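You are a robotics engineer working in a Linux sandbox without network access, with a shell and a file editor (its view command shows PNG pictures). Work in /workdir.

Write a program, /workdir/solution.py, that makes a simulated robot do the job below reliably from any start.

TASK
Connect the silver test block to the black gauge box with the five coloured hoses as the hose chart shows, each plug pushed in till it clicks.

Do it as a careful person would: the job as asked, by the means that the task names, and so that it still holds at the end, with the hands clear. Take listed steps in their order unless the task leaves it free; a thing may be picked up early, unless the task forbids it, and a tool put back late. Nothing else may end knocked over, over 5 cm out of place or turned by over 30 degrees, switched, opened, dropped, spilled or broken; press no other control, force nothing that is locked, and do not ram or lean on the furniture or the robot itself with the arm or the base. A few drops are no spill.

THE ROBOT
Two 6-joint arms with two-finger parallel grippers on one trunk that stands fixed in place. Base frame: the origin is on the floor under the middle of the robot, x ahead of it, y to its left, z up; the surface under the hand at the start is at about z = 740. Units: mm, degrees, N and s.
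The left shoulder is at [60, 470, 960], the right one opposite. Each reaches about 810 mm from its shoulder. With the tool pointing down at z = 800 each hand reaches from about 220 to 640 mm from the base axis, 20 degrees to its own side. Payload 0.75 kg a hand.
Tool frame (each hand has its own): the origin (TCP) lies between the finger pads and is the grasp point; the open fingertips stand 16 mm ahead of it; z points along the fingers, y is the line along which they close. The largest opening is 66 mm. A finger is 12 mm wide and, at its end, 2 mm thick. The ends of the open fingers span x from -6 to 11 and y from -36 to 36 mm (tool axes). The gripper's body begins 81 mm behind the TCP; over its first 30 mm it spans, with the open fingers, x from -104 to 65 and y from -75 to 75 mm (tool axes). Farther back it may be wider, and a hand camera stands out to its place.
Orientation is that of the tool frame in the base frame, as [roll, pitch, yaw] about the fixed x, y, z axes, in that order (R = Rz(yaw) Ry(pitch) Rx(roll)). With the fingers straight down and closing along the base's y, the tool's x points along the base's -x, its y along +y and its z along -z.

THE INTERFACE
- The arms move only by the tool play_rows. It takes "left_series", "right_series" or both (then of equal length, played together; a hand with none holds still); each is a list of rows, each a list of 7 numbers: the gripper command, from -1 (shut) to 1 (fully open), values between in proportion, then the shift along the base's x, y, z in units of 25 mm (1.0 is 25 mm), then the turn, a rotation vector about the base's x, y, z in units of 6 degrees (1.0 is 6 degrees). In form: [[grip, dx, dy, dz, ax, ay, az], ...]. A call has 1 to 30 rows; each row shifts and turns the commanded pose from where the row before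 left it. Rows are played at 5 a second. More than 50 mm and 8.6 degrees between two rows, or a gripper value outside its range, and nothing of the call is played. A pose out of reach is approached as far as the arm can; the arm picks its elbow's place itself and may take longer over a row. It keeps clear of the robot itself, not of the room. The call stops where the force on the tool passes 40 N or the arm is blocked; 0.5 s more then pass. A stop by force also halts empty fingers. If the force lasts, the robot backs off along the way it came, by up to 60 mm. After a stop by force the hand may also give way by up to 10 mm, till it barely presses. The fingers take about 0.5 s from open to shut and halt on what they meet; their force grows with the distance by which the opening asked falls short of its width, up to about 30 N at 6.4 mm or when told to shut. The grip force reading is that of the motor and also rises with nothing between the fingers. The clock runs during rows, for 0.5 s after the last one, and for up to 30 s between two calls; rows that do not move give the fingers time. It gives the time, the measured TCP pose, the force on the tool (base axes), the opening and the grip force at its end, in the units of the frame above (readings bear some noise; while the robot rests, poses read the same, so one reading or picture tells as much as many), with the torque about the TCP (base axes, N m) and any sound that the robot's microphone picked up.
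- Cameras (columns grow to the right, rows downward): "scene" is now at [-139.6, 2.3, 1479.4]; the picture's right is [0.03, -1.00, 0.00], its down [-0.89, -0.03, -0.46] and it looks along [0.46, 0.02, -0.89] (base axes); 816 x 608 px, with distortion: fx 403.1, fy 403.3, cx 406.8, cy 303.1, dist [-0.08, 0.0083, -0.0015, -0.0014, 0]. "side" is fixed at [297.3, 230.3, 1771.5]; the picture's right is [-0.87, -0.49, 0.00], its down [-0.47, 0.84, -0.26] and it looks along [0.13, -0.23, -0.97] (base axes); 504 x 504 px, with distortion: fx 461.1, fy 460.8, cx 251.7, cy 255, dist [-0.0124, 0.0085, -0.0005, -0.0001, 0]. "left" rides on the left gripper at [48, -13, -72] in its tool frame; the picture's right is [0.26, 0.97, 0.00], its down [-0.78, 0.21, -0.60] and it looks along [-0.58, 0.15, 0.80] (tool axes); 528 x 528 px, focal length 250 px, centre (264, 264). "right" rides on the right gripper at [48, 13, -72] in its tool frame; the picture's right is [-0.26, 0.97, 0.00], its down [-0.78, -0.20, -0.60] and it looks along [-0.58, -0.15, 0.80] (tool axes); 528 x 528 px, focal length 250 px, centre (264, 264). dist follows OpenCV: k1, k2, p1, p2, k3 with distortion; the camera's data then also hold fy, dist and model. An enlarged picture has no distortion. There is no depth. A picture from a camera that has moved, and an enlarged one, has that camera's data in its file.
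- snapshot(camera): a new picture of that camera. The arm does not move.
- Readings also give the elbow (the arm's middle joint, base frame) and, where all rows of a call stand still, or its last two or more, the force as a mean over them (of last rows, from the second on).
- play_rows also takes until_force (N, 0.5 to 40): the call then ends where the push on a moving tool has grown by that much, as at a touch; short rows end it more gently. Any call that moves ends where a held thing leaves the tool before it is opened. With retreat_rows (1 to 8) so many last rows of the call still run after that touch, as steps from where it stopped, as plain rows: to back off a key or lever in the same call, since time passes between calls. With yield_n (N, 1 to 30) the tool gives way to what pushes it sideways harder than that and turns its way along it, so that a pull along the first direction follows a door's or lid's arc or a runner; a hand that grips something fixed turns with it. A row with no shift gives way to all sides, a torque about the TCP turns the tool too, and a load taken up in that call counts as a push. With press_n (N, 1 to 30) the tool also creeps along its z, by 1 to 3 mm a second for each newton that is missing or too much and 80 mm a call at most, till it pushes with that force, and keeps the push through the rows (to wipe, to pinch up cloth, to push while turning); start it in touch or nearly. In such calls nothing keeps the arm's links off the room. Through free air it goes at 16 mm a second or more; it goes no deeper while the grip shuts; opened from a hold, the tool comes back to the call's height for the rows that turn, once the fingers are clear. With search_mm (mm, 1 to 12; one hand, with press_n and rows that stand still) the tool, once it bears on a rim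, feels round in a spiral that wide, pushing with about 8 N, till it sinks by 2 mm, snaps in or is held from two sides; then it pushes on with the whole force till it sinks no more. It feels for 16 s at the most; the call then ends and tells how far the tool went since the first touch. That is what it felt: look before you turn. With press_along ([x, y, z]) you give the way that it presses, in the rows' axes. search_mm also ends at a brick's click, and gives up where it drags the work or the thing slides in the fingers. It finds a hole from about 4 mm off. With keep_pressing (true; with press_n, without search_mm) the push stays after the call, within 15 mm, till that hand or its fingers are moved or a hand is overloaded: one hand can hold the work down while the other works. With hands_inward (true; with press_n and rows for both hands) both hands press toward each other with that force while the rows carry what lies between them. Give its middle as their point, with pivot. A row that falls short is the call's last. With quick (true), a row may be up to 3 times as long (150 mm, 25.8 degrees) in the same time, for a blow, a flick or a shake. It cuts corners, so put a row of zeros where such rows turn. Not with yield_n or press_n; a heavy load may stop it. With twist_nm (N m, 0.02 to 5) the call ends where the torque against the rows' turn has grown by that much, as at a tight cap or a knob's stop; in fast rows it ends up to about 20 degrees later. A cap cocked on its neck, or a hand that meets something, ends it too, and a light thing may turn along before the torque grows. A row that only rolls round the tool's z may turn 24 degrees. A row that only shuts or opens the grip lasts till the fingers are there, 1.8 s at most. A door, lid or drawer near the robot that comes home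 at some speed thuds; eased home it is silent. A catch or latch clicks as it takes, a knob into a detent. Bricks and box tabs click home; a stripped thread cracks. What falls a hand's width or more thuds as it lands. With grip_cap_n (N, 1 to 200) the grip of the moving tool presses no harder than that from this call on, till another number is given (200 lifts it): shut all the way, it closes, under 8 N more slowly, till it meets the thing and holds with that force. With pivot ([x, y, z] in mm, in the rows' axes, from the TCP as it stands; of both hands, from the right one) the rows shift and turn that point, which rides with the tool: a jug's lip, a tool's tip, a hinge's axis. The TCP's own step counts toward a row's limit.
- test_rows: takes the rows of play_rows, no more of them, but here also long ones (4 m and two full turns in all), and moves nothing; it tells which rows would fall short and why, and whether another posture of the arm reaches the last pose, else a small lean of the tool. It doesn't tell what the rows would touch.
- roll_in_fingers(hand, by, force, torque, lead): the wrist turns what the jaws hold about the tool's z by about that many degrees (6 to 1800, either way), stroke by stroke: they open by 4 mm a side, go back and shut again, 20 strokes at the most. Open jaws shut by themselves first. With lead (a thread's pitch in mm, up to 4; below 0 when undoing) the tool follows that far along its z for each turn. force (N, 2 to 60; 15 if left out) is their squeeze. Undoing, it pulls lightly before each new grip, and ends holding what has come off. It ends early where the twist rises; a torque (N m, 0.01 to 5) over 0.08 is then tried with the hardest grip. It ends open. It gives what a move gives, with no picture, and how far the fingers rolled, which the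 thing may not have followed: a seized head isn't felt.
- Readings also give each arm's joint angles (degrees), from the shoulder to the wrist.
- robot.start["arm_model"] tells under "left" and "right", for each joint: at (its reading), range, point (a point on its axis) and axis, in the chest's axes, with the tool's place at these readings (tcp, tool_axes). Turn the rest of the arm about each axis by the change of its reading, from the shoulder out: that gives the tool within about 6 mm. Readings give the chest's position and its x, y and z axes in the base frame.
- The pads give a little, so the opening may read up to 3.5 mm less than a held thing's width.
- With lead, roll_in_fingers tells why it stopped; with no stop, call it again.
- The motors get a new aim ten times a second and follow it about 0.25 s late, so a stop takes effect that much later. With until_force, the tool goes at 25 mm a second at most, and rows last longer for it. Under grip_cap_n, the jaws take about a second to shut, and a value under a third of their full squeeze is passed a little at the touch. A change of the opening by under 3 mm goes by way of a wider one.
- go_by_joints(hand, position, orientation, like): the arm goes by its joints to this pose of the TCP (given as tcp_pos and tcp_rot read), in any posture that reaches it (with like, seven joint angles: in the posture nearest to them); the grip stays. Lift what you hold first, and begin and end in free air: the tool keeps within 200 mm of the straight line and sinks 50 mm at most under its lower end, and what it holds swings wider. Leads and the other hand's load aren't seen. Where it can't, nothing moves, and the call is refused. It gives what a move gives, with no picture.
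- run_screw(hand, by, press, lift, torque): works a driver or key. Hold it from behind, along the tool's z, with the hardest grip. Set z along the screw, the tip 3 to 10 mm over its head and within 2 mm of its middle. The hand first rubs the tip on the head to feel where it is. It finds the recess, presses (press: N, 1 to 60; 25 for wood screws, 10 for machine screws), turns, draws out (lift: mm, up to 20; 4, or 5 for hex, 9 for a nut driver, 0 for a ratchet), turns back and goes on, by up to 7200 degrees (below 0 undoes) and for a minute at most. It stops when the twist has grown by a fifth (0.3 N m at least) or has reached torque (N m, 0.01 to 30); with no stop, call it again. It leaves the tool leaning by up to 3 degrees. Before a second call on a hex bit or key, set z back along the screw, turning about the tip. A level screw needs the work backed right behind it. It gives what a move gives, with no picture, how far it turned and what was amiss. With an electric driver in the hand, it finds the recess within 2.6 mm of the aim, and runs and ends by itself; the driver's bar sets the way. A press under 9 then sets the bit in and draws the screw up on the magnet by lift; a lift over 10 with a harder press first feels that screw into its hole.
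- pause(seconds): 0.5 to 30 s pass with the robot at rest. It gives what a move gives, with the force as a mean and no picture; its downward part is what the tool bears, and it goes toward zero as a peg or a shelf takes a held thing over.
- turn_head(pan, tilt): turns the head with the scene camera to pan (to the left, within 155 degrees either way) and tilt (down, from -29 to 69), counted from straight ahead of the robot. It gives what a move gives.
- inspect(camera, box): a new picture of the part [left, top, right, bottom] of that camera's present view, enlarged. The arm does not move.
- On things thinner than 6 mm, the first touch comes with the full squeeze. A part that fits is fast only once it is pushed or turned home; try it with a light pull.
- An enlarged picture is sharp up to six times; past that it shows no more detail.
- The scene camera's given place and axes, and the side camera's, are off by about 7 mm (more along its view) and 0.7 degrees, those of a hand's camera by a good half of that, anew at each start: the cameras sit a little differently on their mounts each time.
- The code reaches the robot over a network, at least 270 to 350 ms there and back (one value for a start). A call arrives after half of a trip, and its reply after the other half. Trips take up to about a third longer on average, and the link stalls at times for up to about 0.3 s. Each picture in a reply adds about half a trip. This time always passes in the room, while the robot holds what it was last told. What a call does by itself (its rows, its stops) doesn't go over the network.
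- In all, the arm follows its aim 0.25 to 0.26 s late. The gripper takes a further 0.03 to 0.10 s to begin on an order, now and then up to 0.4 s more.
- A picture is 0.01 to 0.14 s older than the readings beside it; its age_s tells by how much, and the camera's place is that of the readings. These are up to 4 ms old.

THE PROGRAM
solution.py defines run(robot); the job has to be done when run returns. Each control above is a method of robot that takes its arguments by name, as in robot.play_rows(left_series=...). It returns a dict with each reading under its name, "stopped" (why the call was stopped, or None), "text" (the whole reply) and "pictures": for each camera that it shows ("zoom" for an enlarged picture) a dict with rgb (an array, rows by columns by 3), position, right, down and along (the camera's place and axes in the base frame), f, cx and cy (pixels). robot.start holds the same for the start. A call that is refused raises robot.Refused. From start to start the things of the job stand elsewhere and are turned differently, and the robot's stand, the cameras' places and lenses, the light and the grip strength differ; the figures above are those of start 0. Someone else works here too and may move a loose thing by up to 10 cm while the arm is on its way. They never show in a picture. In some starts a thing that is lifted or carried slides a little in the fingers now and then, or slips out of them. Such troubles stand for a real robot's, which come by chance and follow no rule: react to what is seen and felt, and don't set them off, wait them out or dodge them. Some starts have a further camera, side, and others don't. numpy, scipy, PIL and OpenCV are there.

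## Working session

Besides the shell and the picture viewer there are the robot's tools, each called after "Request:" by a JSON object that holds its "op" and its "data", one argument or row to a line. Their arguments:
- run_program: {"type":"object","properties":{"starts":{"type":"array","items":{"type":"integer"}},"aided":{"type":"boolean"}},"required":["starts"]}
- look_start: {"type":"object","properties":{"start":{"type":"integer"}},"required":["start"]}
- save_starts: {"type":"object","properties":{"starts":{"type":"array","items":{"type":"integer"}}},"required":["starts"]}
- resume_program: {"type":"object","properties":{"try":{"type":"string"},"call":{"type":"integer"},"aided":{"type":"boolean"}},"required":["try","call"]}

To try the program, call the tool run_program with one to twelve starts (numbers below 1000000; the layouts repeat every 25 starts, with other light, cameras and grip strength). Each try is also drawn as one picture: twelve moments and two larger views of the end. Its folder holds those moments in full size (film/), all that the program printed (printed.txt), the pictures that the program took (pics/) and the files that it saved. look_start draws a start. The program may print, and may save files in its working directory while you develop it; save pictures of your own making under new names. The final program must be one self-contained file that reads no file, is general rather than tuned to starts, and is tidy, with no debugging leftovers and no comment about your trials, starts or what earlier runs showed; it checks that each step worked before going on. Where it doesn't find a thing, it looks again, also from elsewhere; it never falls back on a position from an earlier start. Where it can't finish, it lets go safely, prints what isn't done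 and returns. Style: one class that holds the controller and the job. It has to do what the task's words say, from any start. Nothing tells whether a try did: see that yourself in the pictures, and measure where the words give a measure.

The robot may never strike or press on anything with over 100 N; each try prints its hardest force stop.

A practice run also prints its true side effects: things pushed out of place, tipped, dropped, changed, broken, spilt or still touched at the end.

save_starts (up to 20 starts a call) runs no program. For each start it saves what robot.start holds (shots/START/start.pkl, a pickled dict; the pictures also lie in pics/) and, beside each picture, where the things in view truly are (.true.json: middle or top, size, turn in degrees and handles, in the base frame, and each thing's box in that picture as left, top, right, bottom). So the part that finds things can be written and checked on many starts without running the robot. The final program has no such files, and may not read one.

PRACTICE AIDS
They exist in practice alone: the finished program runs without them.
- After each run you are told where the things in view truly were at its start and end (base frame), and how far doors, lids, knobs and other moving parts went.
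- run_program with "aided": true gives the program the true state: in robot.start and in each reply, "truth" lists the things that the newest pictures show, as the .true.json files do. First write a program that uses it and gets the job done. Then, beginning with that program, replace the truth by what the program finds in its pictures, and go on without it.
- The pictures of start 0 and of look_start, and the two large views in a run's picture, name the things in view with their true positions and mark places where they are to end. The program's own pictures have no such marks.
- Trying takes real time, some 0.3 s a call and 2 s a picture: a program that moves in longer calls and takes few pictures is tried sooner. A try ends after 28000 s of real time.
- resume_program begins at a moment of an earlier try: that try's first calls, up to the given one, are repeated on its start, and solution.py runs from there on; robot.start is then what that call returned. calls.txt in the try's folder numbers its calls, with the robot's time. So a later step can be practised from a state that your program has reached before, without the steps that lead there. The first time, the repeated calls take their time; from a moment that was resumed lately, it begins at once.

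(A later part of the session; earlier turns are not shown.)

```bash
cd /workdir; sed -n 1,470p src/d_job.py
```

```text
# ---------------------------------------------------------------- the job

class HoseJob:
    """Moves the arms, looks, and connects one hose after the other."""

    def __init__(self, robot):
        self.robot = robot
        start = robot.start
        chest = np.array(start["chest position"])
        self.arms = {hand: make_arm(start["arm_model"][hand], chest) for hand in HANDS}
        self.pose, self.joints, self.clicks = {}, {}, 0
        self.read(start)
        self.aim = dict(self.joints)            # where the motors are pulling each joint
        self.opening = dict.fromkeys(HANDS, FULL_OPENING)
        self.mat, self.camera = {}, {}
        for hand in HANDS:
            pos, axes = self.pose[hand]
            camera = self.camera[hand] = make_view(start["pictures"][hand], 0)
            camera.pos, camera.axes = axes.T @ (camera.pos - pos), axes.T @ camera.axes
            camera.listed_pos = camera.pos
        self.skew = {hand: np.eye(3) for hand in HANDS}         # true tool axes within the read ones
        self.offset = {hand: np.zeros(3) for hand in HANDS}     # a hand's places less the survey's
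        self.boxes, self.held, self.latched = {}, {}, set()
        self.setbacks = Counter()
        self.misses, self.fumbles = Counter(), Counter()        # failed grasps of each plug, and of its hose

    # ------------------------------------------------------------ moving

    def read(self, reply):
        self.reply = reply
        self.listen(reply)
        for hand, arm in self.arms.items():
            self.pose[hand] = (np.array(reply[f"{hand}_tcp_pos"]),
                               Rotation.from_euler("xyz", reply[f"{hand}_tcp_rot"], degrees=True).as_matrix())
            self.joints[hand] = inverse(arm, *self.pose[hand], np.radians(reply[f"{hand}_joint angles"])[arm.used])

    def listen(self, reply):
        self.clicks += any(word in str(reply.get("heard")) for word in ("snap", "click"))

    def row(self, hand, before, after):
        return [float(v) for v in (2 * self.opening[hand] / FULL_OPENING - 1, *(after[0] - before[0]) / 25,
                                   *np.degrees(turn_between(before[1], after[1])) / 6)]

    def play(self, paths, rest=1):
        """Leads each hand's aim through its poses; False if the arms were stopped or fell short."""
        paths = {hand: path + path[-1:] * rest for hand, path in paths.items()}
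        rows = {hand: [self.row(hand, *pair) for pair in zip(path, path[1:])] for hand, path in paths.items()}
        for first in range(0, max(map(len, rows.values())), 30):
            self.read(self.robot.play_rows(**{f"{hand}_series": rows[hand][first:first + 30] for hand in rows}))
            if self.reply["stopped"]:
                note("STOPPED", self.reply["stopped"])  #dbg
                self.aim.update({hand: self.joints[hand] for hand in paths})
            if "out of reach" in self.reply["text"]: note("SHORT", [k + str(v) for k, v in self.reply.items() if "out of reach" in k])  #dbg
            if self.reply["stopped"] or "out of reach" in self.reply["text"]:
                return False
        return True

    def aimed(self, hand, aim=None):
        return forward(self.arms[hand], self.aim[hand] if aim is None else aim)[:2]

    def settle_aim(self, hand, aim, ways):
        """After a free move, a joint that has turned trails its aim by its friction band."""
        joints = self.joints[hand]
        self.aim[hand] = joints + np.where(ways != 0, PLAY * ways, np.clip(aim - joints, -PLAY, PLAY))

    def line(self, hand, joints, goal, count):
        """Joint angles along a straight move that starts and ends gently."""
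        arm = self.arms[hand]
        pos, axes, _ = forward(arm, joints)
        short = turn_between(axes, goal[1])
        for swing in (short, short - 2 * np.pi * unit(short)):
            path = [joints]
            for part in np.linspace(0, 1, count + 1)[1:]:
                part = (part + part * part * (3 - 2 * part)) / 2
                place = pos + part * (goal[0] - pos)
                path.append(inverse(arm, place, leaned(arm, place, turn(part * swing) @ axes), path[-1]))
            if abs(path[-1][5]) < arm.range[5, 1] + np.radians(15):
                break
        return list(np.clip(path[1:], *(arm.range + np.radians([1.5, -1.5])).T))

    def move(self, *stages, step=30.0):
        """Moves the hands through free air; each stage gives a pose for every hand that moves."""
        tracks = {hand: [self.joints[hand]] for hand in stages[0]}
        for stage in stages:
            count = 1
            for hand, (pos, axes) in stage.items():
                now = self.aimed(hand, tracks[hand][-1])
                swing = np.degrees(np.linalg.norm(turn_between(now[1], axes)))
                count = max(count, np.linalg.norm(pos - now[0]) / step, swing / (5.5 if swing < 110 else 3.0))
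            for hand, goal in stage.items():
                tracks[hand] += self.line(hand, tracks[hand][-1], goal, int(np.ceil(count)))
        aims, ways = {}, {}
        for hand, track in tracks.items():
            lead = np.clip(self.aim[hand] - track[0], -PLAY, PLAY)
            aims[hand], ways[hand] = [self.aim[hand]], np.zeros(6)
            for i, (before, after) in enumerate(zip(track, track[1:])):
                turning = abs(after - before) * len(track) > np.radians(0.15)
                ways[hand] = np.where(turning, np.sign(after - before), ways[hand])
                wanted = np.where(ways[hand] != 0, PLAY * ways[hand], lead)
                if i == 0:
                    lead = wanted
                    aims[hand].append(before + lead)
                lead = lead + np.clip(wanted - lead, -0.5 * PLAY, 0.5 * PLAY) if i < len(track) - 2 else wanted
                aims[hand].append(after + lead)
        arrived = self.play(self.thinned({hand: [self.aimed(hand, aim) for aim in aims[hand]] for hand in aims}))
        if self.reply["stopped"]:
            return False
        for hand in aims:
            self.settle_aim(hand, aims[hand][-1], ways[hand])
            note("  move", hand, stages[-1][hand][0], "err", self.pose[hand][0] - stages[-1][hand][0], np.degrees(turn_between(stages[-1][hand][1], self.pose[hand][1])))  #dbg
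        return arrived or (len(stages) > 1 and self.move(*stages[1:], step=step))

    @staticmethod
    def thinned(paths):
        """The same paths, with more poses where a step is too long for one row."""
        result = {hand: path[:1] for hand, path in paths.items()}
        for i in range(1, len(next(iter(paths.values())))):
            steps = {hand: (path[i][0] - path[i - 1][0], turn_between(path[i - 1][1], path[i][1]))
                     for hand, path in paths.items()}
            count = int(max(max(np.linalg.norm(shift) / 48, np.degrees(np.linalg.norm(swing)) / 8.3)
                            for shift, swing in steps.values())) + 1
            for hand, (shift, swing) in steps.items():
                pos, axes = paths[hand][i - 1]
                result[hand] += [(pos + shift * k / count, turn(swing * k / count) @ axes) for k in range(1, count + 1)]
        return result

    def joint_step(self, hand, shift):
        """The joints' part in a short shift; rather than raise the shoulder, the tool tilts."""
        jacobian = forward(self.arms[hand], self.joints[hand])[2] * np.c_[[1, 1, 1, 40, 40, 40]]
        change = np.linalg.lstsq(jacobian, np.r_[shift, 0, 0, 0], rcond=1e-3)[0]
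        if change[1] < 0:
            change = np.linalg.lstsq(jacobian * [1, 0, 1, 1, 1, 1], np.r_[shift, 0, 0, 0], rcond=1e-3)[0]
        return change

    def step_aim(self, hand, change):
        """The aims that turn the joints by change against their friction, and the ways they turn."""
        joints = self.joints[hand]
        ways = np.sign(change) * (abs(change) > np.radians(0.03))
        return np.where(ways != 0, joints + change + PLAY * ways, self.aim[hand]), ways

    def glide(self, hand, goal):
        """A short, exact shift through free air."""
        shift = goal - self.pose[hand][0]
        aim, ways = self.step_aim(hand, self.joint_step(hand, shift))
        if self.pull_joints({hand: aim}, int(np.linalg.norm(shift) / 3) + 1):
            self.settle_aim(hand, aim, ways)
        note("  glide", hand, shift @ self.boxes[hand].axes, "err", (self.pose[hand][0] - goal) @ self.boxes[hand].axes, ways.astype(int))  #dbg

    def pull_joints(self, aims, rows=1):
        """Sets the motors' aims outright, as is needed to push with a known force."""
        paths = {hand: [self.aimed(hand, step) for step in np.linspace(self.aim[hand], aim, rows + 1)]
                 for hand, aim in aims.items()}
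        self.aim.update(aims)
        return self.play(self.thinned(paths))

    def relax(self, hands):
        self.pull_joints({hand: self.joints[hand] for hand in hands})

    def touch(self, hand, way, most):
        """Moves the fingertips by short steps till they meet something; False if they do not."""
        for _ in range(int(most / 2.5)):
            start = self.pose[hand][0]
            self.glide(hand, start + 2.5 * way)
            if (self.pose[hand][0] - start) @ way < 1.2:
                return True
        return False

    def load(self, hand, force):
        """How far each motor's aim has to lead its joint for the tool to push with this force."""
        return forward(self.arms[hand], self.joints[hand])[2][:3].T @ force / 1000 / STIFFNESS

    def swing(self, hand, pivot, axis, angle):
        """Leads the hand round an axis with as much force as that takes; returns the angle that it got to."""
        arm, (pos, axes) = self.arms[hand], self.pose[hand]
        tangent = np.cross(axis, pos - pivot)
        mm = np.degrees(1 / np.linalg.norm(tangent))
        force = done = 0.0
        while done < angle - 2 * mm and abs(force) < 22:
            ahead = min(done + 8 * mm, angle)
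            rot = turn(axis * np.radians(ahead))
            goal, way = pivot + rot @ (pos - pivot), rot @ unit(tangent)
            joints = inverse(arm, goal, leaned(arm, goal, rot @ axes), self.joints[hand])
            lead = self.load(hand, force * way - 3 * UP) + PLAY * np.sign(joints - self.joints[hand])
            if not self.pull_joints({hand: joints + lead}, 2):
                break
            lag = (goal - self.pose[hand][0]) @ way
            force, done = force + 0.3 * lag, ahead - lag * mm
            note("swing", hand, done, force, (self.pose[hand][0] - goal) @ rot, self.reply[hand + "_ft_force"], self.reply[hand + "_finger_gap"])  #dbg
        return done

    def grip(self, hands, opening):
        self.opening.update(dict.fromkeys(hands, opening))
        self.play({hand: [self.pose[hand]] for hand in hands})

    def in_reach(self, hand, pos, axes):
        """Whether the hand can go there, also with its aim leading it by some mm."""
        reply = self.robot.test_rows(**{f"{hand}_series": [self.row(hand, self.pose[hand], (pos - [3, 0, 8], axes))]})
        return "every row is in reach" in reply["text"]

    def park(self, hands=HANDS):
        """Takes the hands up and out of the scene camera's view."""
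        self.move({hand: (np.r_[self.pose[hand][0][:2], max(self.pose[hand][0][2], BENCH + 150)], self.pose[hand][1])
                   for hand in hands},
                  {hand: (np.array([300, 470 * SIDE[hand], 980]), tool_axes(45 * SIDE[hand])) for hand in hands},
                  step=38)

    # ------------------------------------------------------------ looking

    def picture(self, camera, box=None):
        reply = self.robot.inspect(camera=camera, box=box) if box else self.robot.snapshot(camera=camera)
        self.listen(reply)
        return reply["pictures"]["zoom" if box else camera]

    def look(self, hand, points=None):
        """A view of the hand's camera in tool axes, enlarged to these points."""
        camera = self.camera[hand]
        view = make_view(self.picture(hand, None if points is None else frame_round(camera, points, True)),
                         self.mat[hand])
        axes = view.axes @ camera.axes.T
        self.pose[hand] = (view.pos - axes @ camera.listed_pos, axes)
        self.joints[hand] = inverse(self.arms[hand], *self.pose[hand], self.joints[hand])
        view.pos, view.axes = camera.pos, camera.axes
        return view

    def hide_fingers(self, view, hand):
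        for side in (1, -1):
            hide(view, finger_points(self.reply[f"{hand}_finger_gap"], side))
        return view

    def calibrate(self):
        """Finds from the open fingers where each hand camera truly sits."""
        for spot in ([350, 190, 900], [320, 120, 870], [380, 60, 930]):
            hands = [hand for hand in HANDS if hand not in self.mat]
            if not hands:
                return
            self.move({hand: (np.multiply(spot, [1, SIDE[hand], 1]) + [0, 60 * SIDE[hand], 0],
                              tool_axes(-45 * SIDE[hand], 25)) for hand in hands}, step=38)
            for hand in hands:
                picture, camera = self.picture(hand), self.camera[hand]
                mat = mat_colour(picture)
                view = make_view(picture, mat)
                view.pos, view.axes = camera.listed_pos, camera.axes
                light = np.log(cv2.GaussianBlur(view.rgb.mean(2), (0, 0), 1) + 5)
                on_fingers = project(view, finger_outline(view.pos)[0] * [1, 1.2, 1] - [0, 0, 12])
                dark = np.median(sample(light, on_fingers[None]))
                found = fit(view, finger_outline, ramp(light, dark + 0.55, dark + 0.25), np.zeros(3), np.eye(3),
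                            [6, 6, 6, 0.3, 0.3, 0.3], reach=9)
                note("mount", hand, found.pos, found.quality, mat); shot(view, found)  #dbg
                if found.quality > 0.4:
                    camera.pos, self.mat[hand] = camera.listed_pos - found.pos, mat
                camera.mat = mat
        self.mat = {**{hand: self.camera[hand].mat for hand in HANDS}, **self.mat}

    def survey(self):
        """Finds the boxes and maps the bench with the scene camera; False if a box is not found."""
        for pan, tilt in ((0, 52), (8, 47), (-8, 57)):
            if "scene" not in self.camera:
                self.read(self.robot.turn_head(pan=pan, tilt=tilt))
                self.camera["scene"] = make_view(self.picture("scene"), 0)
            pictures = [self.picture("scene", frame_round(self.camera["scene"],
                                                          lattice([190, 700], ys, [BENCH, BENCH + 70])))
                        for ys in ([480, -20], [20, -500])]
            self.mat.setdefault("scene", mat_colour(pictures[1]))
            views = [make_view(picture, self.mat["scene"]) for picture in pictures]
            boxes = {hand: find_box(views, hand) for hand in HANDS}
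            if all(boxes.values()):
                self.boxes, self.bench = boxes, map_bench(views, boxes)
                tones = top_view(views, SOCKET_Z)
                self.latched = {end for end in self.latched if self.in_socket(tones, *end)}
                return True
            del self.camera["scene"]
        return False

    def sight_sockets(self):
        """Relates each hand's readings to the survey, by the row of sockets that it serves."""
        hands = list(HANDS)
        for back, height in ((40, 95), (10, 110), (70, 100)):
            if hands:
                self.move({hand: (box.pos + box.axes @ [-back, 0, height], tool_axes(yaw_of(box.axes[:, 0]), PITCH))
                           for hand, box in self.boxes.items() if hand in hands})
            for hand in list(hands):
                view, box = self.hide_fingers(self.look(hand), hand), self.boxes[hand]
                pos, axes = self.pose[hand]
                row = find_row(view, SOCKET_PITCH[hand], (box.pos - pos) @ axes, axes.T @ box.axes)
                if row:
                    self.skew[hand] = turn_onto(row[1], box.axes[:, 1] @ axes)
                    self.offset[hand] = pos + self.true_axes(hand) @ row[0] - box.pos
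                    note("offset", hand, self.offset[hand])  #dbg
                    hands.remove(hand)

    def socket(self, hand, colour):
        """The socket that the chart gives to this hose, as surveyed."""
        box = self.boxes[hand]
        return box.pos + box.axes[:, 1] * SOCKET_PITCH[hand] * (2 - CHART[colour][HANDS.index(hand)])

    def in_socket(self, tones, colour, hand):
        body = lattice(range(-22, -5, 3), range(-6, 7, 2), [0]) @ self.boxes[hand].axes.T + self.socket(hand, colour)
        seen = likeness(tones[cell_of(body)], colour).mean()
        if seen < 0.6: note("GONE", colour, hand, seen)  #dbg
        return seen > 0.42

    def open_ends(self, colour):
        return [hand for hand in HANDS if (colour, hand) not in self.latched]

    def find_hose(self, colour):
        """Its course from left to right, its loose plugs by hand, and what lies on each part; or None."""
        maps, ends = self.bench.maps, self.open_ends(colour)
        course = trace_hose(thin_parts(maps[colour]), self.bench.hidden)
        if len(course) < 25:
            return None
        tips = course[[0, -1]]
        leftness = tips[:, 1] if len(ends) == 2 else (SIDE[ends[0]] * distance(tips, self.socket(OTHER[ends[0]], colour)))
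        course = course if leftness[0] > leftness[1] else course[::-1]
        best = {}
        for plug in find_plugs(maps[colour], MAP_CORNER):
            away = distance(course[[0, -1]], plug.pos)
            hand, rank = HANDS[away.argmin()], plug.score - 0.25 * (away.min() > 45)
            if hand in ends and rank > best.get(hand, (0.9,))[0]:
                best[hand] = rank, plug
        plugs = {hand: plug for hand, (_, plug) in best.items()}

        def lying_on(places, least):
            cells = cell_of(places)
            return {other for other in COLOURS if other != colour
                    and np.sum((maps[other][cells] > 0.5) & (maps[colour][cells] < 0.4)) >= least}

        for plug in plugs.values():
            plug.under = lying_on(lattice(range(-10, 9, 2), range(-6, 7, 2)) @ heading(plug.yaw)[:2, :2].T
                                  + plug.pos[:2], 6)
        hose = SimpleNamespace(course=course, plugs=plugs, under=lying_on(course[20:-20], 2), pinned=None)
        if len(ends) == 2 and length_of(course) < HOSE_LENGTH - 40 and self.setbacks[colour] < 2:
            box = self.boxes["right"]
            for hand, tip in zip(HANDS, course[[0, -1]]):
                depth, width = (tip - box.pos[:2]) @ box.axes[:2, :2]
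                plug_there = hand in plugs and distance(plugs[hand].pos, tip) < 45
                if -14 < depth < 85 and abs(width) < BOX_SIZE["right"][1] / 2 + 20 and not plug_there:
                    hose.pinned = SimpleNamespace(end=hand, at_front=depth < 10)
        note("hose", colour, round(length_of(course)), hose.under, hose.pinned or "", [(h, p.pos[:2], p.yaw, round(p.score, 2), p.under) for h, p in plugs.items()])  #dbg
        return hose

    # ------------------------------------------------------------ picking up

    def posture(self, hand, colour):
        """Pitch and roll of the tool at a socket: as upright as reach allows, with the wrist well bent."""
        inward = self.boxes[hand].axes[:, 0]
        plug = self.socket(hand, colour) + self.offset[hand] - 15 * inward

        def cost(lean):
            fingers = tool_axes(yaw_of(inward), *lean)[:, 2]
            reach = plug - (WRIST + 10) * fingers - self.arms[hand].points[1]
            span = np.linalg.norm(reach)
            forearm = turn(unit(np.cross(UP, reach)) * np.arccos(min(span / ARM, 1))) @ unit(reach)
            bend = np.degrees(np.arccos(forearm @ fingers))
            return (((lean[0] - PITCH) / 6) ** 2 + (lean[1] / 18) ** 2 + (max(0, span - 530) / 12) ** 2
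                    + (max(0, 30 - bend) / 3) ** 2)

        return min(lattice(np.arange(PITCH, 33, 2), range(-42, 43, 2)), key=cost)

    def collides(self, points, latched):
        """Whether any of these surveyed places is in a box or in one of these plugs."""
        for hand, box in self.boxes.items():
            depth, width, height = ((points - box.pos) @ box.axes).T
            if np.any((depth > -2) & (depth < BOX_SIZE[hand][0] + 4) & (abs(width) < BOX_SIZE[hand][1] / 2 + 4)
                      & (height < 34)):
                return True
        return any(np.all(abs((points - self.socket(hand, colour)) @ self.boxes[hand].axes) < [42, 11, 12], 1).any()
                   for colour, hand in latched)

    def grasps(self, hand, place, direction, pitch, latched):
        """Shift, axes and opening of the clear grasps of a surveyed plug or hose, the most upright first."""
        pitch = pitch + np.clip(np.degrees(np.arcsin(direction[2])), -10, 10)
        for twist, lean in lattice([0, -10, 10], [0, 8, 14, 20, 26, 32, -8, -14, -19, -24, -30]):
            axes = tool_axes(yaw_of(direction) + twist, pitch, lean * np.sign(direction[1]))
            if wrist_span(self.arms[hand], place + self.offset[hand] - axes @ IN_HAND, axes) > LONGEST_SPAN - 5:
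                continue
            for opening in (GRASP_OPENING, NARROW_OPENING)[int(abs(lean) > 15):]:
                points = place + (hand_points(opening) - IN_HAND) @ axes.T
                lift = UP * max(0, BENCH - points[:, 2].min())
                if not self.collides(points + lift, latched):
                    yield lift - axes @ IN_HAND, axes, opening
                    break

    def grasp_pose(self, hand, place, seen, direction, pitch):
        """The first clear grasp in reach of what the survey has at place and the hand has seen; or None."""
        for shift, axes, opening in self.grasps(hand, place, direction, pitch, self.latched):
            if self.in_reach(hand, seen + shift, axes):
                note("  grasp", hand, axes[:, 2], opening)  #dbg
                return SimpleNamespace(pos=seen + shift, axes=axes, opening=opening)
        return None

    def hover(self, places):
        """Takes hands, with their fingers apart, above surveyed places given with a yaw and a pitch."""
        self.opening.update(dict.fromkeys(places, GRASP_OPENING))
        above = {hand: (np.maximum(pos + self.offset[hand] - 15 * heading(yaw)[:, 0], [260, -np.inf, LYING_Z + 75]),
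                        tool_axes(yaw, pitch)) for hand, (pos, yaw, pitch) in places.items()}
        return self.move({hand: (pos + 60 * UP, axes) for hand, (pos, axes) in above.items()}, above)

    def look_down(self, hand, place, reach):
        """A view of the bench round a place, and the corner and colours of its top view."""
        pos, axes = self.pose[hand]
        view = self.look(hand, (place + lattice([-reach, reach], [-reach, reach], [0]) - pos) @ axes)
        pos, axes = self.pose[hand]
        corner = np.round(place[:2]) - 120
        return view, corner, top_view([self.hide_fingers(view, hand)], place[2], corner, (240, 240), axes, pos)

    def spot_plug(self, hand, colour, surveyed):
        """The surveyed plug as the hand above it sees it; or None."""
        guess, way = surveyed.pos + self.offset[hand], heading(surveyed.yaw)[:, 0]
        view, corner, tones = self.look_down(hand, guess, 55)
        plugs = [plug for plug in find_plugs(likeness(tones, colour), corner) if distance(plug.pos, guess) < 55]
        note("spot", hand, [(p.pos[:2] - guess[:2], p.yaw, round(p.score, 2), round(p.hose, 2)) for p in plugs])  #dbg
        for plug in plugs[:2]:
            yaws = [plug.yaw, plug.yaw + 180] + [surveyed.yaw] * int(abs(heading(plug.yaw)[:, 0] @ way) < 0.98)
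            found = max((self.measure_plug(hand, colour, view, np.r_[plug.pos[:2], guess[2]], yaw) for yaw in yaws),
                        key=lambda found: found.quality + 0.03 * found.axes[:, 0] @ way)
            if found.quality > 0.45:
                return found
        return None

    def measure_plug(self, hand, colour, view, guess, yaw):
        """Fits a lying plug whose place is known to within some mm."""
        pos, axes = self.pose[hand]
        found = seek_plug(view, colour, (guess - pos) @ axes, axes.T @ heading(yaw), 8, range(-10, 11, 5), [-6, 0, 6])
        note("lying", hand, pos + axes @ found.pos, pos + axes @ found.pos - guess, "yaw", yaw_of(axes @ found.axes[:, 0]), "rel", found.pos, self.pitch_in_hand(found), "q", found.quality); shot(view, found)  #dbg
        return SimpleNamespace(pos=pos + axes @ found.pos, axes=axes @ found.axes, quality=found.quality)

    def close_in(self, colour, plugs, lying, pitch):
        """Brings the open fingers round the plugs, looking on the way; returns the hands that failed."""
        hands, off = list(plugs), {}
        for height in (22, 0, 0, 0):
            goals = {hand: self.grasp_pose(hand, plugs[hand].pos, lying[hand].pos, lying[hand].axes[:, 0], pitch[hand])
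                     for hand in hands}
            if not all(goals.values()):
                return [hand for hand in hands if not goals[hand]]
            self.opening.update({hand: goal.opening if height == 0 else GRASP_OPENING for hand, goal in goals.items()})
            self.move({hand: (goal.pos - height * goal.axes[:, 2], goal.axes) for hand, goal in goals.items()},
                      step=12 if height else 6)
            for hand, goal in goals.items():
                last = lying[hand]
                view = self.look_down(hand, last.pos, 26)[0]
                lying[hand] = self.measure_plug(hand, colour, view, last.pos, yaw_of(last.axes[:, 0]))
                if lying[hand].quality < 0.42:
                    return [hand]
                pos, axes = self.pose[hand]
                blocked = UP * np.clip(pos[2] - goal.pos[2], 0, 5)
                off[hand] = abs((goal.pos + blocked + lying[hand].pos - last.pos - pos) @ axes)
            hands = [hand for hand in hands if np.any(off[hand] > [3, 3, 2.5])]
            if not hands:
                break
        return [hand for hand in hands if off[hand].max() > 5]

    def check_hold(self, hand, colour, view=None):
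        """Measures where the plug sits in the fingers, and tells whether it can be plugged in so."""
        gap, last = self.reply[f"{hand}_finger_gap"], self.held[hand]
        last.firm = False
        if not 12 < gap < 17.5:
            note("EMPTY", hand, gap)  #dbg
            return False
        view = view or self.look(hand, IN_HAND + lattice([-26, 26], [-12, 12], [-8, 10]))
        plug = fit_plug(view, colour, last.pos, last.axes)
        if plug.quality < max(0.6, last.quality - 0.05):
            sought = seek_plug(view, colour, IN_HAND + [0, 0, 2], tool_axes(0, PITCH).T, 9, [0], range(-44, 21, 4))
            plug = max(plug, sought, key=lambda found: found.quality)
        note("held", hand, plug.pos, "pitch", self.pitch_in_hand(plug), "yaw", np.degrees(plug.axes[1, 0]), "q", plug.quality, "gap", gap); shot(view, plug)  #dbg
        if plug.quality > 0.45:
            plug.firm = 14 < self.pitch_in_hand(plug) < 42 and plug.pos[2] < FINGER_TIP + 1.5
            self.held[hand] = plug
        if not self.held[hand].firm: note("BADHOLD", hand)  #dbg
        return self.held[hand].firm
```

```bash
cd /workdir; sed -n 471,900p src/d_job.py
```

```text
    @staticmethod
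    def pitch_in_hand(plug):
        return np.degrees(np.arcsin(plug.axes[2, 0]))

    def pick(self, colour, plugs, lift=45.0):
        """Takes up all these plugs, one with each hand, or none; False if none."""
        pitch = {hand: self.posture(hand, colour)[0] for hand in plugs}
        lying, askew = {}, list(plugs)
        for _ in range(2):
            if askew:
                self.hover({hand: (plugs[hand].pos, plugs[hand].yaw, pitch[hand]) for hand in askew})
            lying.update({hand: self.spot_plug(hand, colour, plugs[hand]) for hand in askew})
            askew = [hand for hand in askew if lying[hand] and lying[hand].axes[:, 0] @ heading(plugs[hand].yaw)[:, 0] < 0.8]
            for hand in askew:
                plugs[hand].yaw = yaw_of(lying[hand].axes[:, 0])
        failed = [hand for hand in plugs if not lying[hand]] or askew or self.close_in(colour, plugs, lying, pitch)
        if not failed:
            self.relax(plugs)
            self.grip(plugs, 0)
            down = {hand: self.pose[hand] for hand in plugs}
            self.move({hand: (pos + lift * (UP - lying[hand].axes[:, 0] / 3), axes)
                       for hand, (pos, axes) in down.items()}, step=15)
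            for hand in plugs:
                self.held[hand] = SimpleNamespace(pos=IN_HAND, axes=tool_axes(0, pitch[hand]).T, quality=1)
            failed = [hand for hand in plugs if not self.check_hold(hand, colour)]
            if failed:
                self.move({hand: (pos + 5 * UP, axes) for hand, (pos, axes) in down.items()}, step=15)
        if failed:
            note("MISSED", failed)  #dbg
            for hand in failed:
                self.misses[colour, hand] += 1
            self.let_go(list(plugs))
        return not failed

    def let_go(self, hands, back=0.0):
        """Opens the fingers and draws them off, also back from the pin's side."""
        self.grip(hands, GRASP_OPENING)
        for hand in hands:
            self.held.pop(hand, None)
        self.move({hand: (self.pose[hand][0] + self.pose[hand][1] @ [back, 0, -55], self.pose[hand][1])
                   for hand in hands}, step=15)

    # ------------------------------------------------------------ making room

    def clear_spot(self, hand, colour, stub, side):
        """Place and yaw at which a hand lets go so that the plug, stub from its fingers, lies free on this side."""
        own = ndimage.binary_dilation(self.bench.maps[colour] > 0.4, disc(4))
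        room = ndimage.distance_transform_edt(self.bench.bare | own)
        spots = lattice(range(280, 521, 10), side * np.arange(-20, 360, 10), [LYING_Z])
        other, choices = OTHER[hand], []
        for yaw in side * np.array(LAY_YAWS):
            way = heading(yaw)[:, 0]
            score = np.min([np.minimum(room[cell_of(spots + k * way)], 40) for k in (-20, 0, 20, 35)], 0)
            score = score - 0.05 * distance(spots, [340, 200 * side]) + 0.1 * abs(yaw)
            score -= np.maximum(0, wrist_span(self.arms[hand], spots, tool_axes(yaw, PITCH)) - (LONGEST_SPAN - 45))
            score -= np.maximum(0, 270 - (spots - stub * way)[:, 0])
            if other in self.held or (colour, other) in self.latched:
                anchor = self.pose[other][0] if other in self.held else self.socket(other, colour)
                score -= np.maximum(0, distance(spots - stub * way, anchor) + stub - (HOSE_LENGTH - 60))
            choices.append((score.max(), spots[score.argmax()] - stub * way + self.offset[hand] * [1, 1, 0], yaw))
        return max(choices, key=lambda choice: choice[0])[1:]

    def lay_down(self, hand, colour, stub=0.0, across=False):
        """Puts the plug or hose that the hand holds on a clear spot of its side of the bench, or across."""
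        if self.reply[f"{hand}_finger_gap"] > 1.5:
            pitch = np.clip(self.pitch_in_hand(self.held[hand]), -10, 30) if hand in self.held else HOSE_PITCH
            spot, yaw = self.clear_spot(hand, colour, stub, SIDE[OTHER[hand] if across else hand])
            note("LAY", hand, spot, yaw, stub)  #dbg
            start, axes = self.pose[hand][0], tool_axes(yaw, pitch)
            lifted = start + 40 * unit((spot - start) * [1, 1, 0]) + UP * max(0, BENCH + 100 - start[2])
            if self.move({hand: (lifted, self.pose[hand][1])}, {hand: (spot + 90 * UP, axes)}, step=20):
                self.move({hand: (spot + 14 * UP, axes)}, step=15)
            else:
                self.move({hand: (np.r_[self.pose[hand][0][:2], CARRY_Z], self.pose[hand][1])}, step=15)
        self.let_go([hand])

    def room_on_hose(self, maps, colour):
        """How far each cell of this hose is from the other colours; zero off the hose."""
        others = np.max([maps[other] for other in COLOURS if other != colour], 0) > 0.5
        others = cv2.morphologyEx(others.astype(np.uint8), cv2.MORPH_OPEN, disc(1)) > 0
        return np.minimum(ndimage.distance_transform_edt(~others), 22) * (thin_parts(maps[colour]) > 0.5)

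    def spot_hose(self, hand, colour, guess, direction):
        """Place and direction of a free part of the hose near guess, from a hand above it; or None."""
        _, corner, tones = self.look_down(hand, guess, 45)
        room = self.room_on_hose({other: likeness(tones, other) for other in COLOURS}, colour)
        cells = np.argwhere(room > 0)
        if len(cells) < 50:
            return None
        best = cells[np.argmax(room[tuple(cells.T)] - 0.4 * distance(cells + corner, guess))]
        near = cells[distance(cells, best) < 12]
        along = np.r_[np.linalg.svd(near - near.mean(0), full_matrices=False)[2][0], 0]
        note("take", hand, near.mean(0) + corner - guess[:2], yaw_of(along), room[tuple(best)])  #dbg
        return np.r_[near.mean(0) + corner, guess[2]], along * np.sign(along @ direction)

    def take_hose(self, hand, colour, place, direction):
        """Grips the hose near this surveyed place; False if the fingers did not get it alone."""
        self.hover({hand: (place, yaw_of(direction), HOSE_PITCH)})
        seen = place + self.offset[hand], direction
        for height in (30, 7):
            seen = self.spot_hose(hand, colour, *seen)
            goal = seen and self.grasp_pose(hand, place, *seen, HOSE_PITCH)
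            if not goal:
                return False
            self.opening[hand] = NARROW_OPENING
            self.move({hand: (goal.pos + height * UP, goal.axes)}, step=12)
        for opening in (12, 0):
            self.touch(hand, -UP, 25)
            self.relax([hand])
            self.grip([hand], opening)
        note("took", self.reply[f"{hand}_finger_gap"], self.reply[f"{hand}_ft_force"], self.pose[hand][0] - goal.pos)  #dbg
        return 2 < self.reply[f"{hand}_finger_gap"] < 9

    def fetch(self, hand, colour, course):
        """Draws a plug that cannot be gripped into the open by its hose; False if no part of it is free."""
        course = course if hand == "left" else course[::-1]
        unseen = max(0, HOSE_LENGTH + 25 * len(self.open_ends(colour)) - length_of(course))
        room = self.room_on_hose(self.bench.maps, colour)[cell_of(course)]
        stubs = np.r_[0, np.cumsum(distance(course[1:], course[:-1]))] + unseen
        usable = [i for i in range(5, len(course) - 5, 4) if stubs[i] > 45 and room[i] > 8 and course[i][0] > 225]
        wanted = 45 + 35 * (self.fumbles[colour, hand] % 4)
        for i in sorted(usable, key=lambda i: abs(stubs[i] - wanted) - 8 * room[i])[:16]:
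            place, direction = np.r_[course[i], HOSE_Z], np.r_[unit(course[i - 5] - course[i + 5]), 0]
            if self.grasp_pose(hand, place, place + self.offset[hand], direction, HOSE_PITCH):
                note("FETCH", hand, colour, course[i], stubs[i], room[i])  #dbg
                if self.take_hose(hand, colour, place, direction):
                    self.lay_down(hand, colour, min(stubs[i], 300))
                    self.misses[colour, hand] = 0
                else:
                    note("FUMBLED")  #dbg
                    self.let_go([hand])
                    self.fumbles[colour, hand] += 1
                return True
        return False

    def roll_box(self, hand, colour):
        """Pushes the gauge box back at this hand's end, so that its corner rolls off the hose."""
        box, side = self.boxes["right"], SIDE[hand]
        beside = box.pos + lattice(range(50), [160 * side], [0]) @ box.axes.T
        depth = self.bench.maps[colour][cell_of(beside)].argmax()
        note("ROLL", hand, depth)  #dbg
        start, pivot = box.pos + self.offset[hand] + np.array([[-20, 128 * side, 10], [45, -110 * side, 0]]) @ box.axes.T
        axes = tool_axes(yaw_of(box.axes[:, 0]) + 10 * side, 30)
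        self.opening[hand] = 0
        if self.move(*({hand: (start - back * axes[:, 2], axes)} for back in (100, FINGER_TIP)), step=20):
            self.swing(hand, pivot, -side * UP, np.degrees((2 * depth + 35) / 245))
        self.relax([hand])
        self.move({hand: (self.pose[hand][0] - 70 * self.pose[hand][1][:, 2], self.pose[hand][1])}, step=15)

    def take_dial(self, hand):
        """Grips the middle dial of the gauge box from before and behind; False if the fingers missed it."""
        box, arm = self.boxes["right"], self.arms[hand]
        dial = box.pos + box.axes @ DIAL + self.offset[hand]
        leans = sorted(lattice(range(5, 46, 5), range(15, 41, 5)), key=np.linalg.norm)
        choices = [tool_axes(yaw_of(box.axes[:, 0]) - SIDE[hand] * (90 - twist), pitch) for twist, pitch in leans]
        axes = next((axes for axes in choices if wrist_span(arm, dial, axes) < LONGEST_SPAN - 12), choices[-1])
        corner = axes @ [7.0, 0, FINGER_TIP]
        self.opening[hand] = FULL_OPENING
        self.move({hand: (dial - corner - 80 * axes[:, 2] + 50 * UP, axes)})
        for back, height in ((30, 20), (8, 10)):
            self.move({hand: (dial - corner - back * axes[:, 2] + height * UP, axes)}, step=12)
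            view = self.look_down(hand, dial, 45)[0]
            pos, now = self.pose[hand]
            found = find_dial(view, (dial - pos) @ now, now.T)
            if found is None:
                return False
            note("   moved", pos + now @ found - dial)  #dbg
            dial = pos + now @ found
        self.opening[hand] = 60
        self.move(*({hand: (dial - corner + height * UP, axes)} for height in (5, -15)), step=6)
        note("down", self.pose[hand][0] + corner - dial, self.reply[hand + "_ft_force"])  #dbg
        self.relax([hand])
        self.grip([hand], 0)
        return 44 < self.reply[f"{hand}_finger_gap"] < 50

    def draw_out(self, hand, colour, plug):
        """Draws the hose out by this plug while the other hand tips the gauge box onto its front edge."""
        box, other, tipped = self.boxes["right"], OTHER[hand], 0.0
        if not self.pick(colour, {hand: plug}, lift=15):
            return
        if self.take_dial(other):
            edge = self.pose[other][0] - box.axes @ [DIAL[0], 0, 83]
            tipped = self.swing(other, edge, -box.axes[:, 1], 30)
            if tipped > 25:
                pos, axes = self.pose[hand]
                self.move(*({hand: (np.r_[x, pos[1] + SIDE[hand] * out, pos[2] + up], axes)}
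                            for x, out, up in ((pos[0] - 20, 200, 60), (pos[0] - 60, 380, 150))), step=15)
            if self.reply[f"{other}_finger_gap"] > 40:
                self.swing(other, edge, box.axes[:, 1], tipped)
        self.relax([other])
        self.grip([other], 60)
        self.park([other])
        if tipped > 25:
            self.move({hand: (np.array([340, 600 * SIDE[hand], BENCH + 300]), tool_axes(45 * SIDE[hand], PITCH))},
                      {hand: (np.array([300, 250 * SIDE[hand], BENCH + 230]), tool_axes(0, PITCH))})
            self.lay_down(hand, colour, across=True)
        else:
            self.let_go([hand])

    # ------------------------------------------------------------ plugging in

    def facing(self, hand, socket, true_axes, gap, aside=0.0):
        """The pose, as read, that holds the pin gap before the socket and aside of the line of sight."""
        plug, inward = self.held[hand], self.boxes[hand].axes[:, 0]
        true_axes = turn_onto(true_axes @ plug.axes[:, 0], inward) @ true_axes
        tip = plug.pos + PIN_TIP * plug.axes[:, 0] + [0, aside, 0]
        return socket - gap * inward - true_axes @ tip, true_axes @ self.skew[hand].T

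    def sight_line(self, hand):
        """How far aside of the pin a socket has to be for the camera to see it between the fingers."""
        eye = self.camera[hand].pos[1]
        return np.sign(eye) * np.clip(22 - 2.1 * abs(eye), -10, 0)

    def carry(self, colour, hose):
        """Takes the held plugs before their sockets; False if the hose caught on something."""
        ready = {}
        for hand in self.held:
            axes = tool_axes(yaw_of(self.boxes[hand].axes[:, 0]), *self.posture(hand, colour))
            pos, axes = self.facing(hand, self.socket(hand, colour) + self.offset[hand], axes, 60, self.sight_line(hand))
            ready[hand] = np.r_[pos[:2], CARRY_Z], axes
        now = {hand: self.pose[hand] for hand in ready}
        if len(ready) == 2 and not any(self.open_ends(other) for other in hose.under):
            # High and near the robot, other loops slide off it; laid down going forward, it pushes none away.
            stages = [{hand: (np.r_[max(pos[0] - 30, 260), pos[1], BENCH + 140], axes) for hand, (pos, axes) in now.items()},
                      {hand: (np.r_[np.clip(pos[0], 260, 300), pos[1], BENCH + 280], axes) for hand, (pos, axes) in now.items()},
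                      {hand: (np.r_[max(pos[0] - 150, 270), pos[1], BENCH + 230], axes) for hand, (pos, axes) in ready.items()}]
        else:
            stages = [{hand: (np.r_[(pos[:2] * 3 + ready[hand][0][:2]) / 4, BENCH + 130], axes)
                       for hand, (pos, axes) in now.items()},
                      {hand: (pos + [-40, 0, 55], axes) for hand, (pos, axes) in ready.items()}]
        if self.move(*stages, ready, step=25):
            return True
        lost = [hand for hand in ready if self.reply[f"{hand}_finger_gap"] < 3]
        if lost:
            self.let_go(lost)
        return bool(lost) and (not self.held or self.carry(colour, hose))

    def find_socket(self, hand, colour, guess, spread, reach):
        """Measures plug and socket in one picture, and from the socket the tool's true axes."""
        pos, axes = self.pose[hand]
        box, plug = self.boxes[hand], self.held[hand]
        near = (guess - pos) @ axes @ self.skew[hand]
        view = self.look(hand, np.vstack([plug.pos + lattice([-16, 22], [-9, 9], [-9, 9]),
                                          near + (11 + reach / 2) * lattice([0], [-1, 1], [-1, 1])]))
        if not self.check_hold(hand, colour, view):
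            return None
        plug = self.held[hand]
        self.hide_fingers(view, hand)
        for length, radius in ((13.0, 8.7), (PIN_TIP, 3.2)):
            hide(view, np.array([heading(0, roll) @ [x, 0, radius] for x in (0, length)
                                 for roll in range(0, 360, 30)]) @ plug.axes.T + plug.pos)
        pos, axes = self.pose[hand]
        true_axes = axes @ self.skew[hand]
        found = fit(view, socket_outline, likeness(view.tones, "brass"), (guess - pos) @ true_axes,
                    true_axes.T @ box.axes, [spread] * 3 + [min(spread / 2, 4)] * 3, reach)
        note("socket", hand, "q", found.quality, "shown", found.shown, "sd", found.sd[:3], np.degrees(found.sd[3:]), "rel", plug.axes.T @ (found.pos - plug.pos)); shot(view, found)  #dbg
        if found.quality < 0.3 or found.shown < 0.25:
            return None
        true_axes = box.axes @ found.axes.T
        self.skew[hand] = axes.T @ true_axes
        note("   at", pos + true_axes @ found.pos, pos + true_axes @ found.pos - guess, "skew", np.degrees(turn_between(np.eye(3), self.skew[hand])))  #dbg
        return pos + true_axes @ found.pos

    def true_axes(self, hand):
        return self.pose[hand][1] @ self.skew[hand]

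    def mouth(self, hand, socket):
        """Where the tool is when the pin is at the mouth of the socket."""
        plug = self.held[hand]
        return socket - self.true_axes(hand) @ (plug.pos + PIN_TIP * plug.axes[:, 0])

    def line_up(self, hand, colour):
        """Brings the pin just before its socket, and returns where that is."""
        guess, inward = self.socket(hand, colour) + self.offset[hand], self.boxes[hand].axes[:, 0]
        socket = None
        for aside in (0, 10, -10):
            self.move(*({hand: self.facing(hand, guess, self.true_axes(hand), gap, self.sight_line(hand) + aside)}
                        for gap in (52, 38)), step=10)
            socket = self.find_socket(hand, colour, guess, 10, 16)
            if socket is not None or not self.held[hand].firm:
                break
        if socket is None:
            return None
        self.offset[hand] = self.offset[hand] + socket - guess
        self.move({hand: self.facing(hand, socket, self.true_axes(hand), 22, 0.6 * self.sight_line(hand))}, step=4)
        socket = self.find_socket(hand, colour, socket, 3, 4)
        if socket is None:
            return None
        self.move({hand: self.facing(hand, socket, self.true_axes(hand), 14)}, step=4)
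        self.glide(hand, self.mouth(hand, socket) - 10 * inward)
        closer = self.find_socket(hand, colour, socket, 1.2, 0)
        if not self.held[hand].firm:
            return None
        socket = socket if closer is None else closer
        for gap in (7, 4.5, 2.5, 1):
            self.glide(hand, self.mouth(hand, socket) - gap * inward)
        note("lined", self.boxes[hand].axes.T @ self.true_axes(hand) @ self.held[hand].axes[:, 0] * 57.3, "q", np.degrees(self.joints[hand]))  #dbg
        return socket

    def astray(self, hand, socket):
        """Depth of the pin, and how far it is to the left of and above the socket's axis."""
        return (self.pose[hand][0] - self.mouth(hand, socket)) @ self.boxes[hand].axes

    def slide_in(self, hand, socket):
        """Slides the pin in as far as the catch with a few newtons; False if it meets the rim."""
        inward, clicks = self.boxes[hand].axes[:, 0], self.clicks
        force, short = 0.0, 0.0
        for _ in range(14):
            depth = self.astray(hand, socket)[0]
            change = self.joint_step(hand, (2 - 0.9 * short) * inward)
            force += 0.8 * short
            aim = self.aim[hand] + change if short else self.step_aim(hand, change)[0]
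            if not self.pull_joints({hand: aim + self.load(hand, 0.8 * short * inward)}):
                break
            short = np.clip(2 + depth - self.astray(hand, socket)[0], 0.01, 2)
            note("  slide F %.1f" % force, self.astray(hand, socket), "lead", np.degrees(self.aim[hand] - self.joints[hand]), self.reply[hand + "_ft_force"], self.reply.get("heard") or "")  #dbg
            if self.clicks > clicks or force > 6 or self.astray(hand, socket)[0] > SEAT + 2 - 1.75 * short:
                break
        return self.astray(hand, socket)[0] > SEAT - 3

    def press_home(self, hand, socket):
        """Raises the push step by step till the catch clicks."""
        inward, clicks, start = self.boxes[hand].axes[:, 0], self.clicks, self.astray(hand, socket)[0]
        for _ in range(8):
            change = self.joint_step(hand, 0.4 * inward) + self.load(hand, 2 * inward)
            moving = self.pull_joints({hand: self.aim[hand] + change})
            note("  press", self.astray(hand, socket), "lead", np.degrees(self.aim[hand] - self.joints[hand]), self.reply[hand + "_ft_force"], self.reply.get("heard") or "")  #dbg
            if self.clicks > clicks or not moving or self.astray(hand, socket)[0] > start + 6:
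                break

    def plug_in(self, hand, colour):
        """Latches the held plug in its socket and lets go of it; False if that did not work."""
        for _ in range(3):
            clicks = self.clicks
            socket = self.line_up(hand, colour)
            if socket is not None:
                seated = self.slide_in(hand, socket)
                if seated and self.clicks == clicks:
                    self.press_home(hand, socket)
                self.relax([hand])
                note("RESULT", colour, hand, "lean", self.posture(hand, colour), "seated", seated, "click", self.clicks > clicks, self.astray(hand, socket))  #dbg
                if self.clicks > clicks:
                    self.latched.add((colour, hand))
                    self.let_go([hand], back=8)
                    return True
            else: note("NOSOCKET", hand)  #dbg
            self.move({hand: (self.pose[hand][0] - 25 * self.boxes[hand].axes[:, 0], self.pose[hand][1])}, step=6)
            if not self.held[hand].firm:
                break
        return False

    # ------------------------------------------------------------ the whole job

    def graspable(self, hand, plug, latched):
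        return any(self.grasps(hand, plug.pos, heading(plug.yaw)[:, 0], PITCH, latched))

    def next_hose(self, hoses):
        """The first hose of the order in which the hoses get least in each other's way."""
        outwards = -np.array([self.boxes[hand].axes[:2, 0] for hand in HANDS])
        costs = {}
        for first, hose in hoses.items():
            sockets = np.array([self.socket(hand, first)[:2] for hand in HANDS])
            loop = np.vstack([sockets + 15 * outwards, hose_loop(sockets + 38 * outwards, outwards)])
            doubt = 10 + 0.07 * cdist(loop, sockets).min(1)
            for later, other in hoses.items():
                gaps = [np.maximum(distance(loop, plug.pos) - 16, 0) for plug in other.plugs.values()]
                blocked = sum(self.graspable(hand, plug, self.latched) and not self.graspable(
                    hand, plug, self.latched | {(first, end) for end in HANDS}) for hand, plug in other.plugs.items())
                costs[first, later] = (
                    sum(8 * np.exp(-0.5 * (gap / doubt) ** 2).max() for gap in gaps) + 20 * blocked
                    + sum(10 * (later in plug.under) for plug in hose.plugs.values()) + 9 * (later in hose.under)
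                    + 3 * self.setbacks[first] + 0.003 * (other.course[:, 0].mean() - hose.course[:, 0].mean()))
        order = min(permutations(hoses), key=lambda order: sum(
            costs[first, later] for i, first in enumerate(order) for later in order[i + 1:]))
        note("order", order, [round(costs[a, b], 1) for i, a in enumerate(order) for b in order[i + 1:]])  #dbg
        return order[0]

    def serve(self, colour, hose):
        """Connects a hose, or first frees it or brings an end of it to where its plug can be gripped."""
        note("==== connect", colour)  #dbg
        if hose.pinned:
            free_end = OTHER[hose.pinned.end]
            if hose.pinned.at_front:
                self.roll_box(hose.pinned.end, colour)
            elif free_end in hose.plugs:
                self.draw_out(free_end, colour, hose.plugs[free_end])
            return
        for hand in self.open_ends(colour):
            plug = hose.plugs.get(hand)
            if (not plug or plug.under or self.misses[colour, hand] > 1) and self.fetch(hand, colour, hose.course):
                return
        if hose.plugs and self.pick(colour, hose.plugs) and self.carry(colour, hose):
            for hand in list(self.held):
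                self.plug_in(hand, colour)
        for hand in list(self.held):
            self.lay_down(hand, colour)

    def run(self):
        self.calibrate()
        for rounds_left in range(ROUNDS, -1, -1):
            self.park()
            if not self.survey():
                print("The test block or the gauge box is not to be found.")
                break
            hoses = {colour: self.find_hose(colour) for colour in COLOURS if self.open_ends(colour)}
            hoses = {colour: hose for colour, hose in hoses.items() if hose}
            if not hoses or not rounds_left:
                break
            if rounds_left == ROUNDS:
                self.sight_sockets()
            colour = next((colour for colour in hoses if hoses[colour].pinned), None) or self.next_hose(hoses)
            before = len(self.latched)
            self.serve(colour, hoses[colour])
            self.setbacks[colour] += 0.5 * (len(self.latched) == before)
        missing = [f"{colour} hose at the {BOX_NAME[hand]}" for colour in COLOURS for hand in self.open_ends(colour)]
        print("Not connected: " + ", ".join(missing) if missing else "All five hoses are connected.")


def run(robot):
    HoseJob(robot).run()
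```

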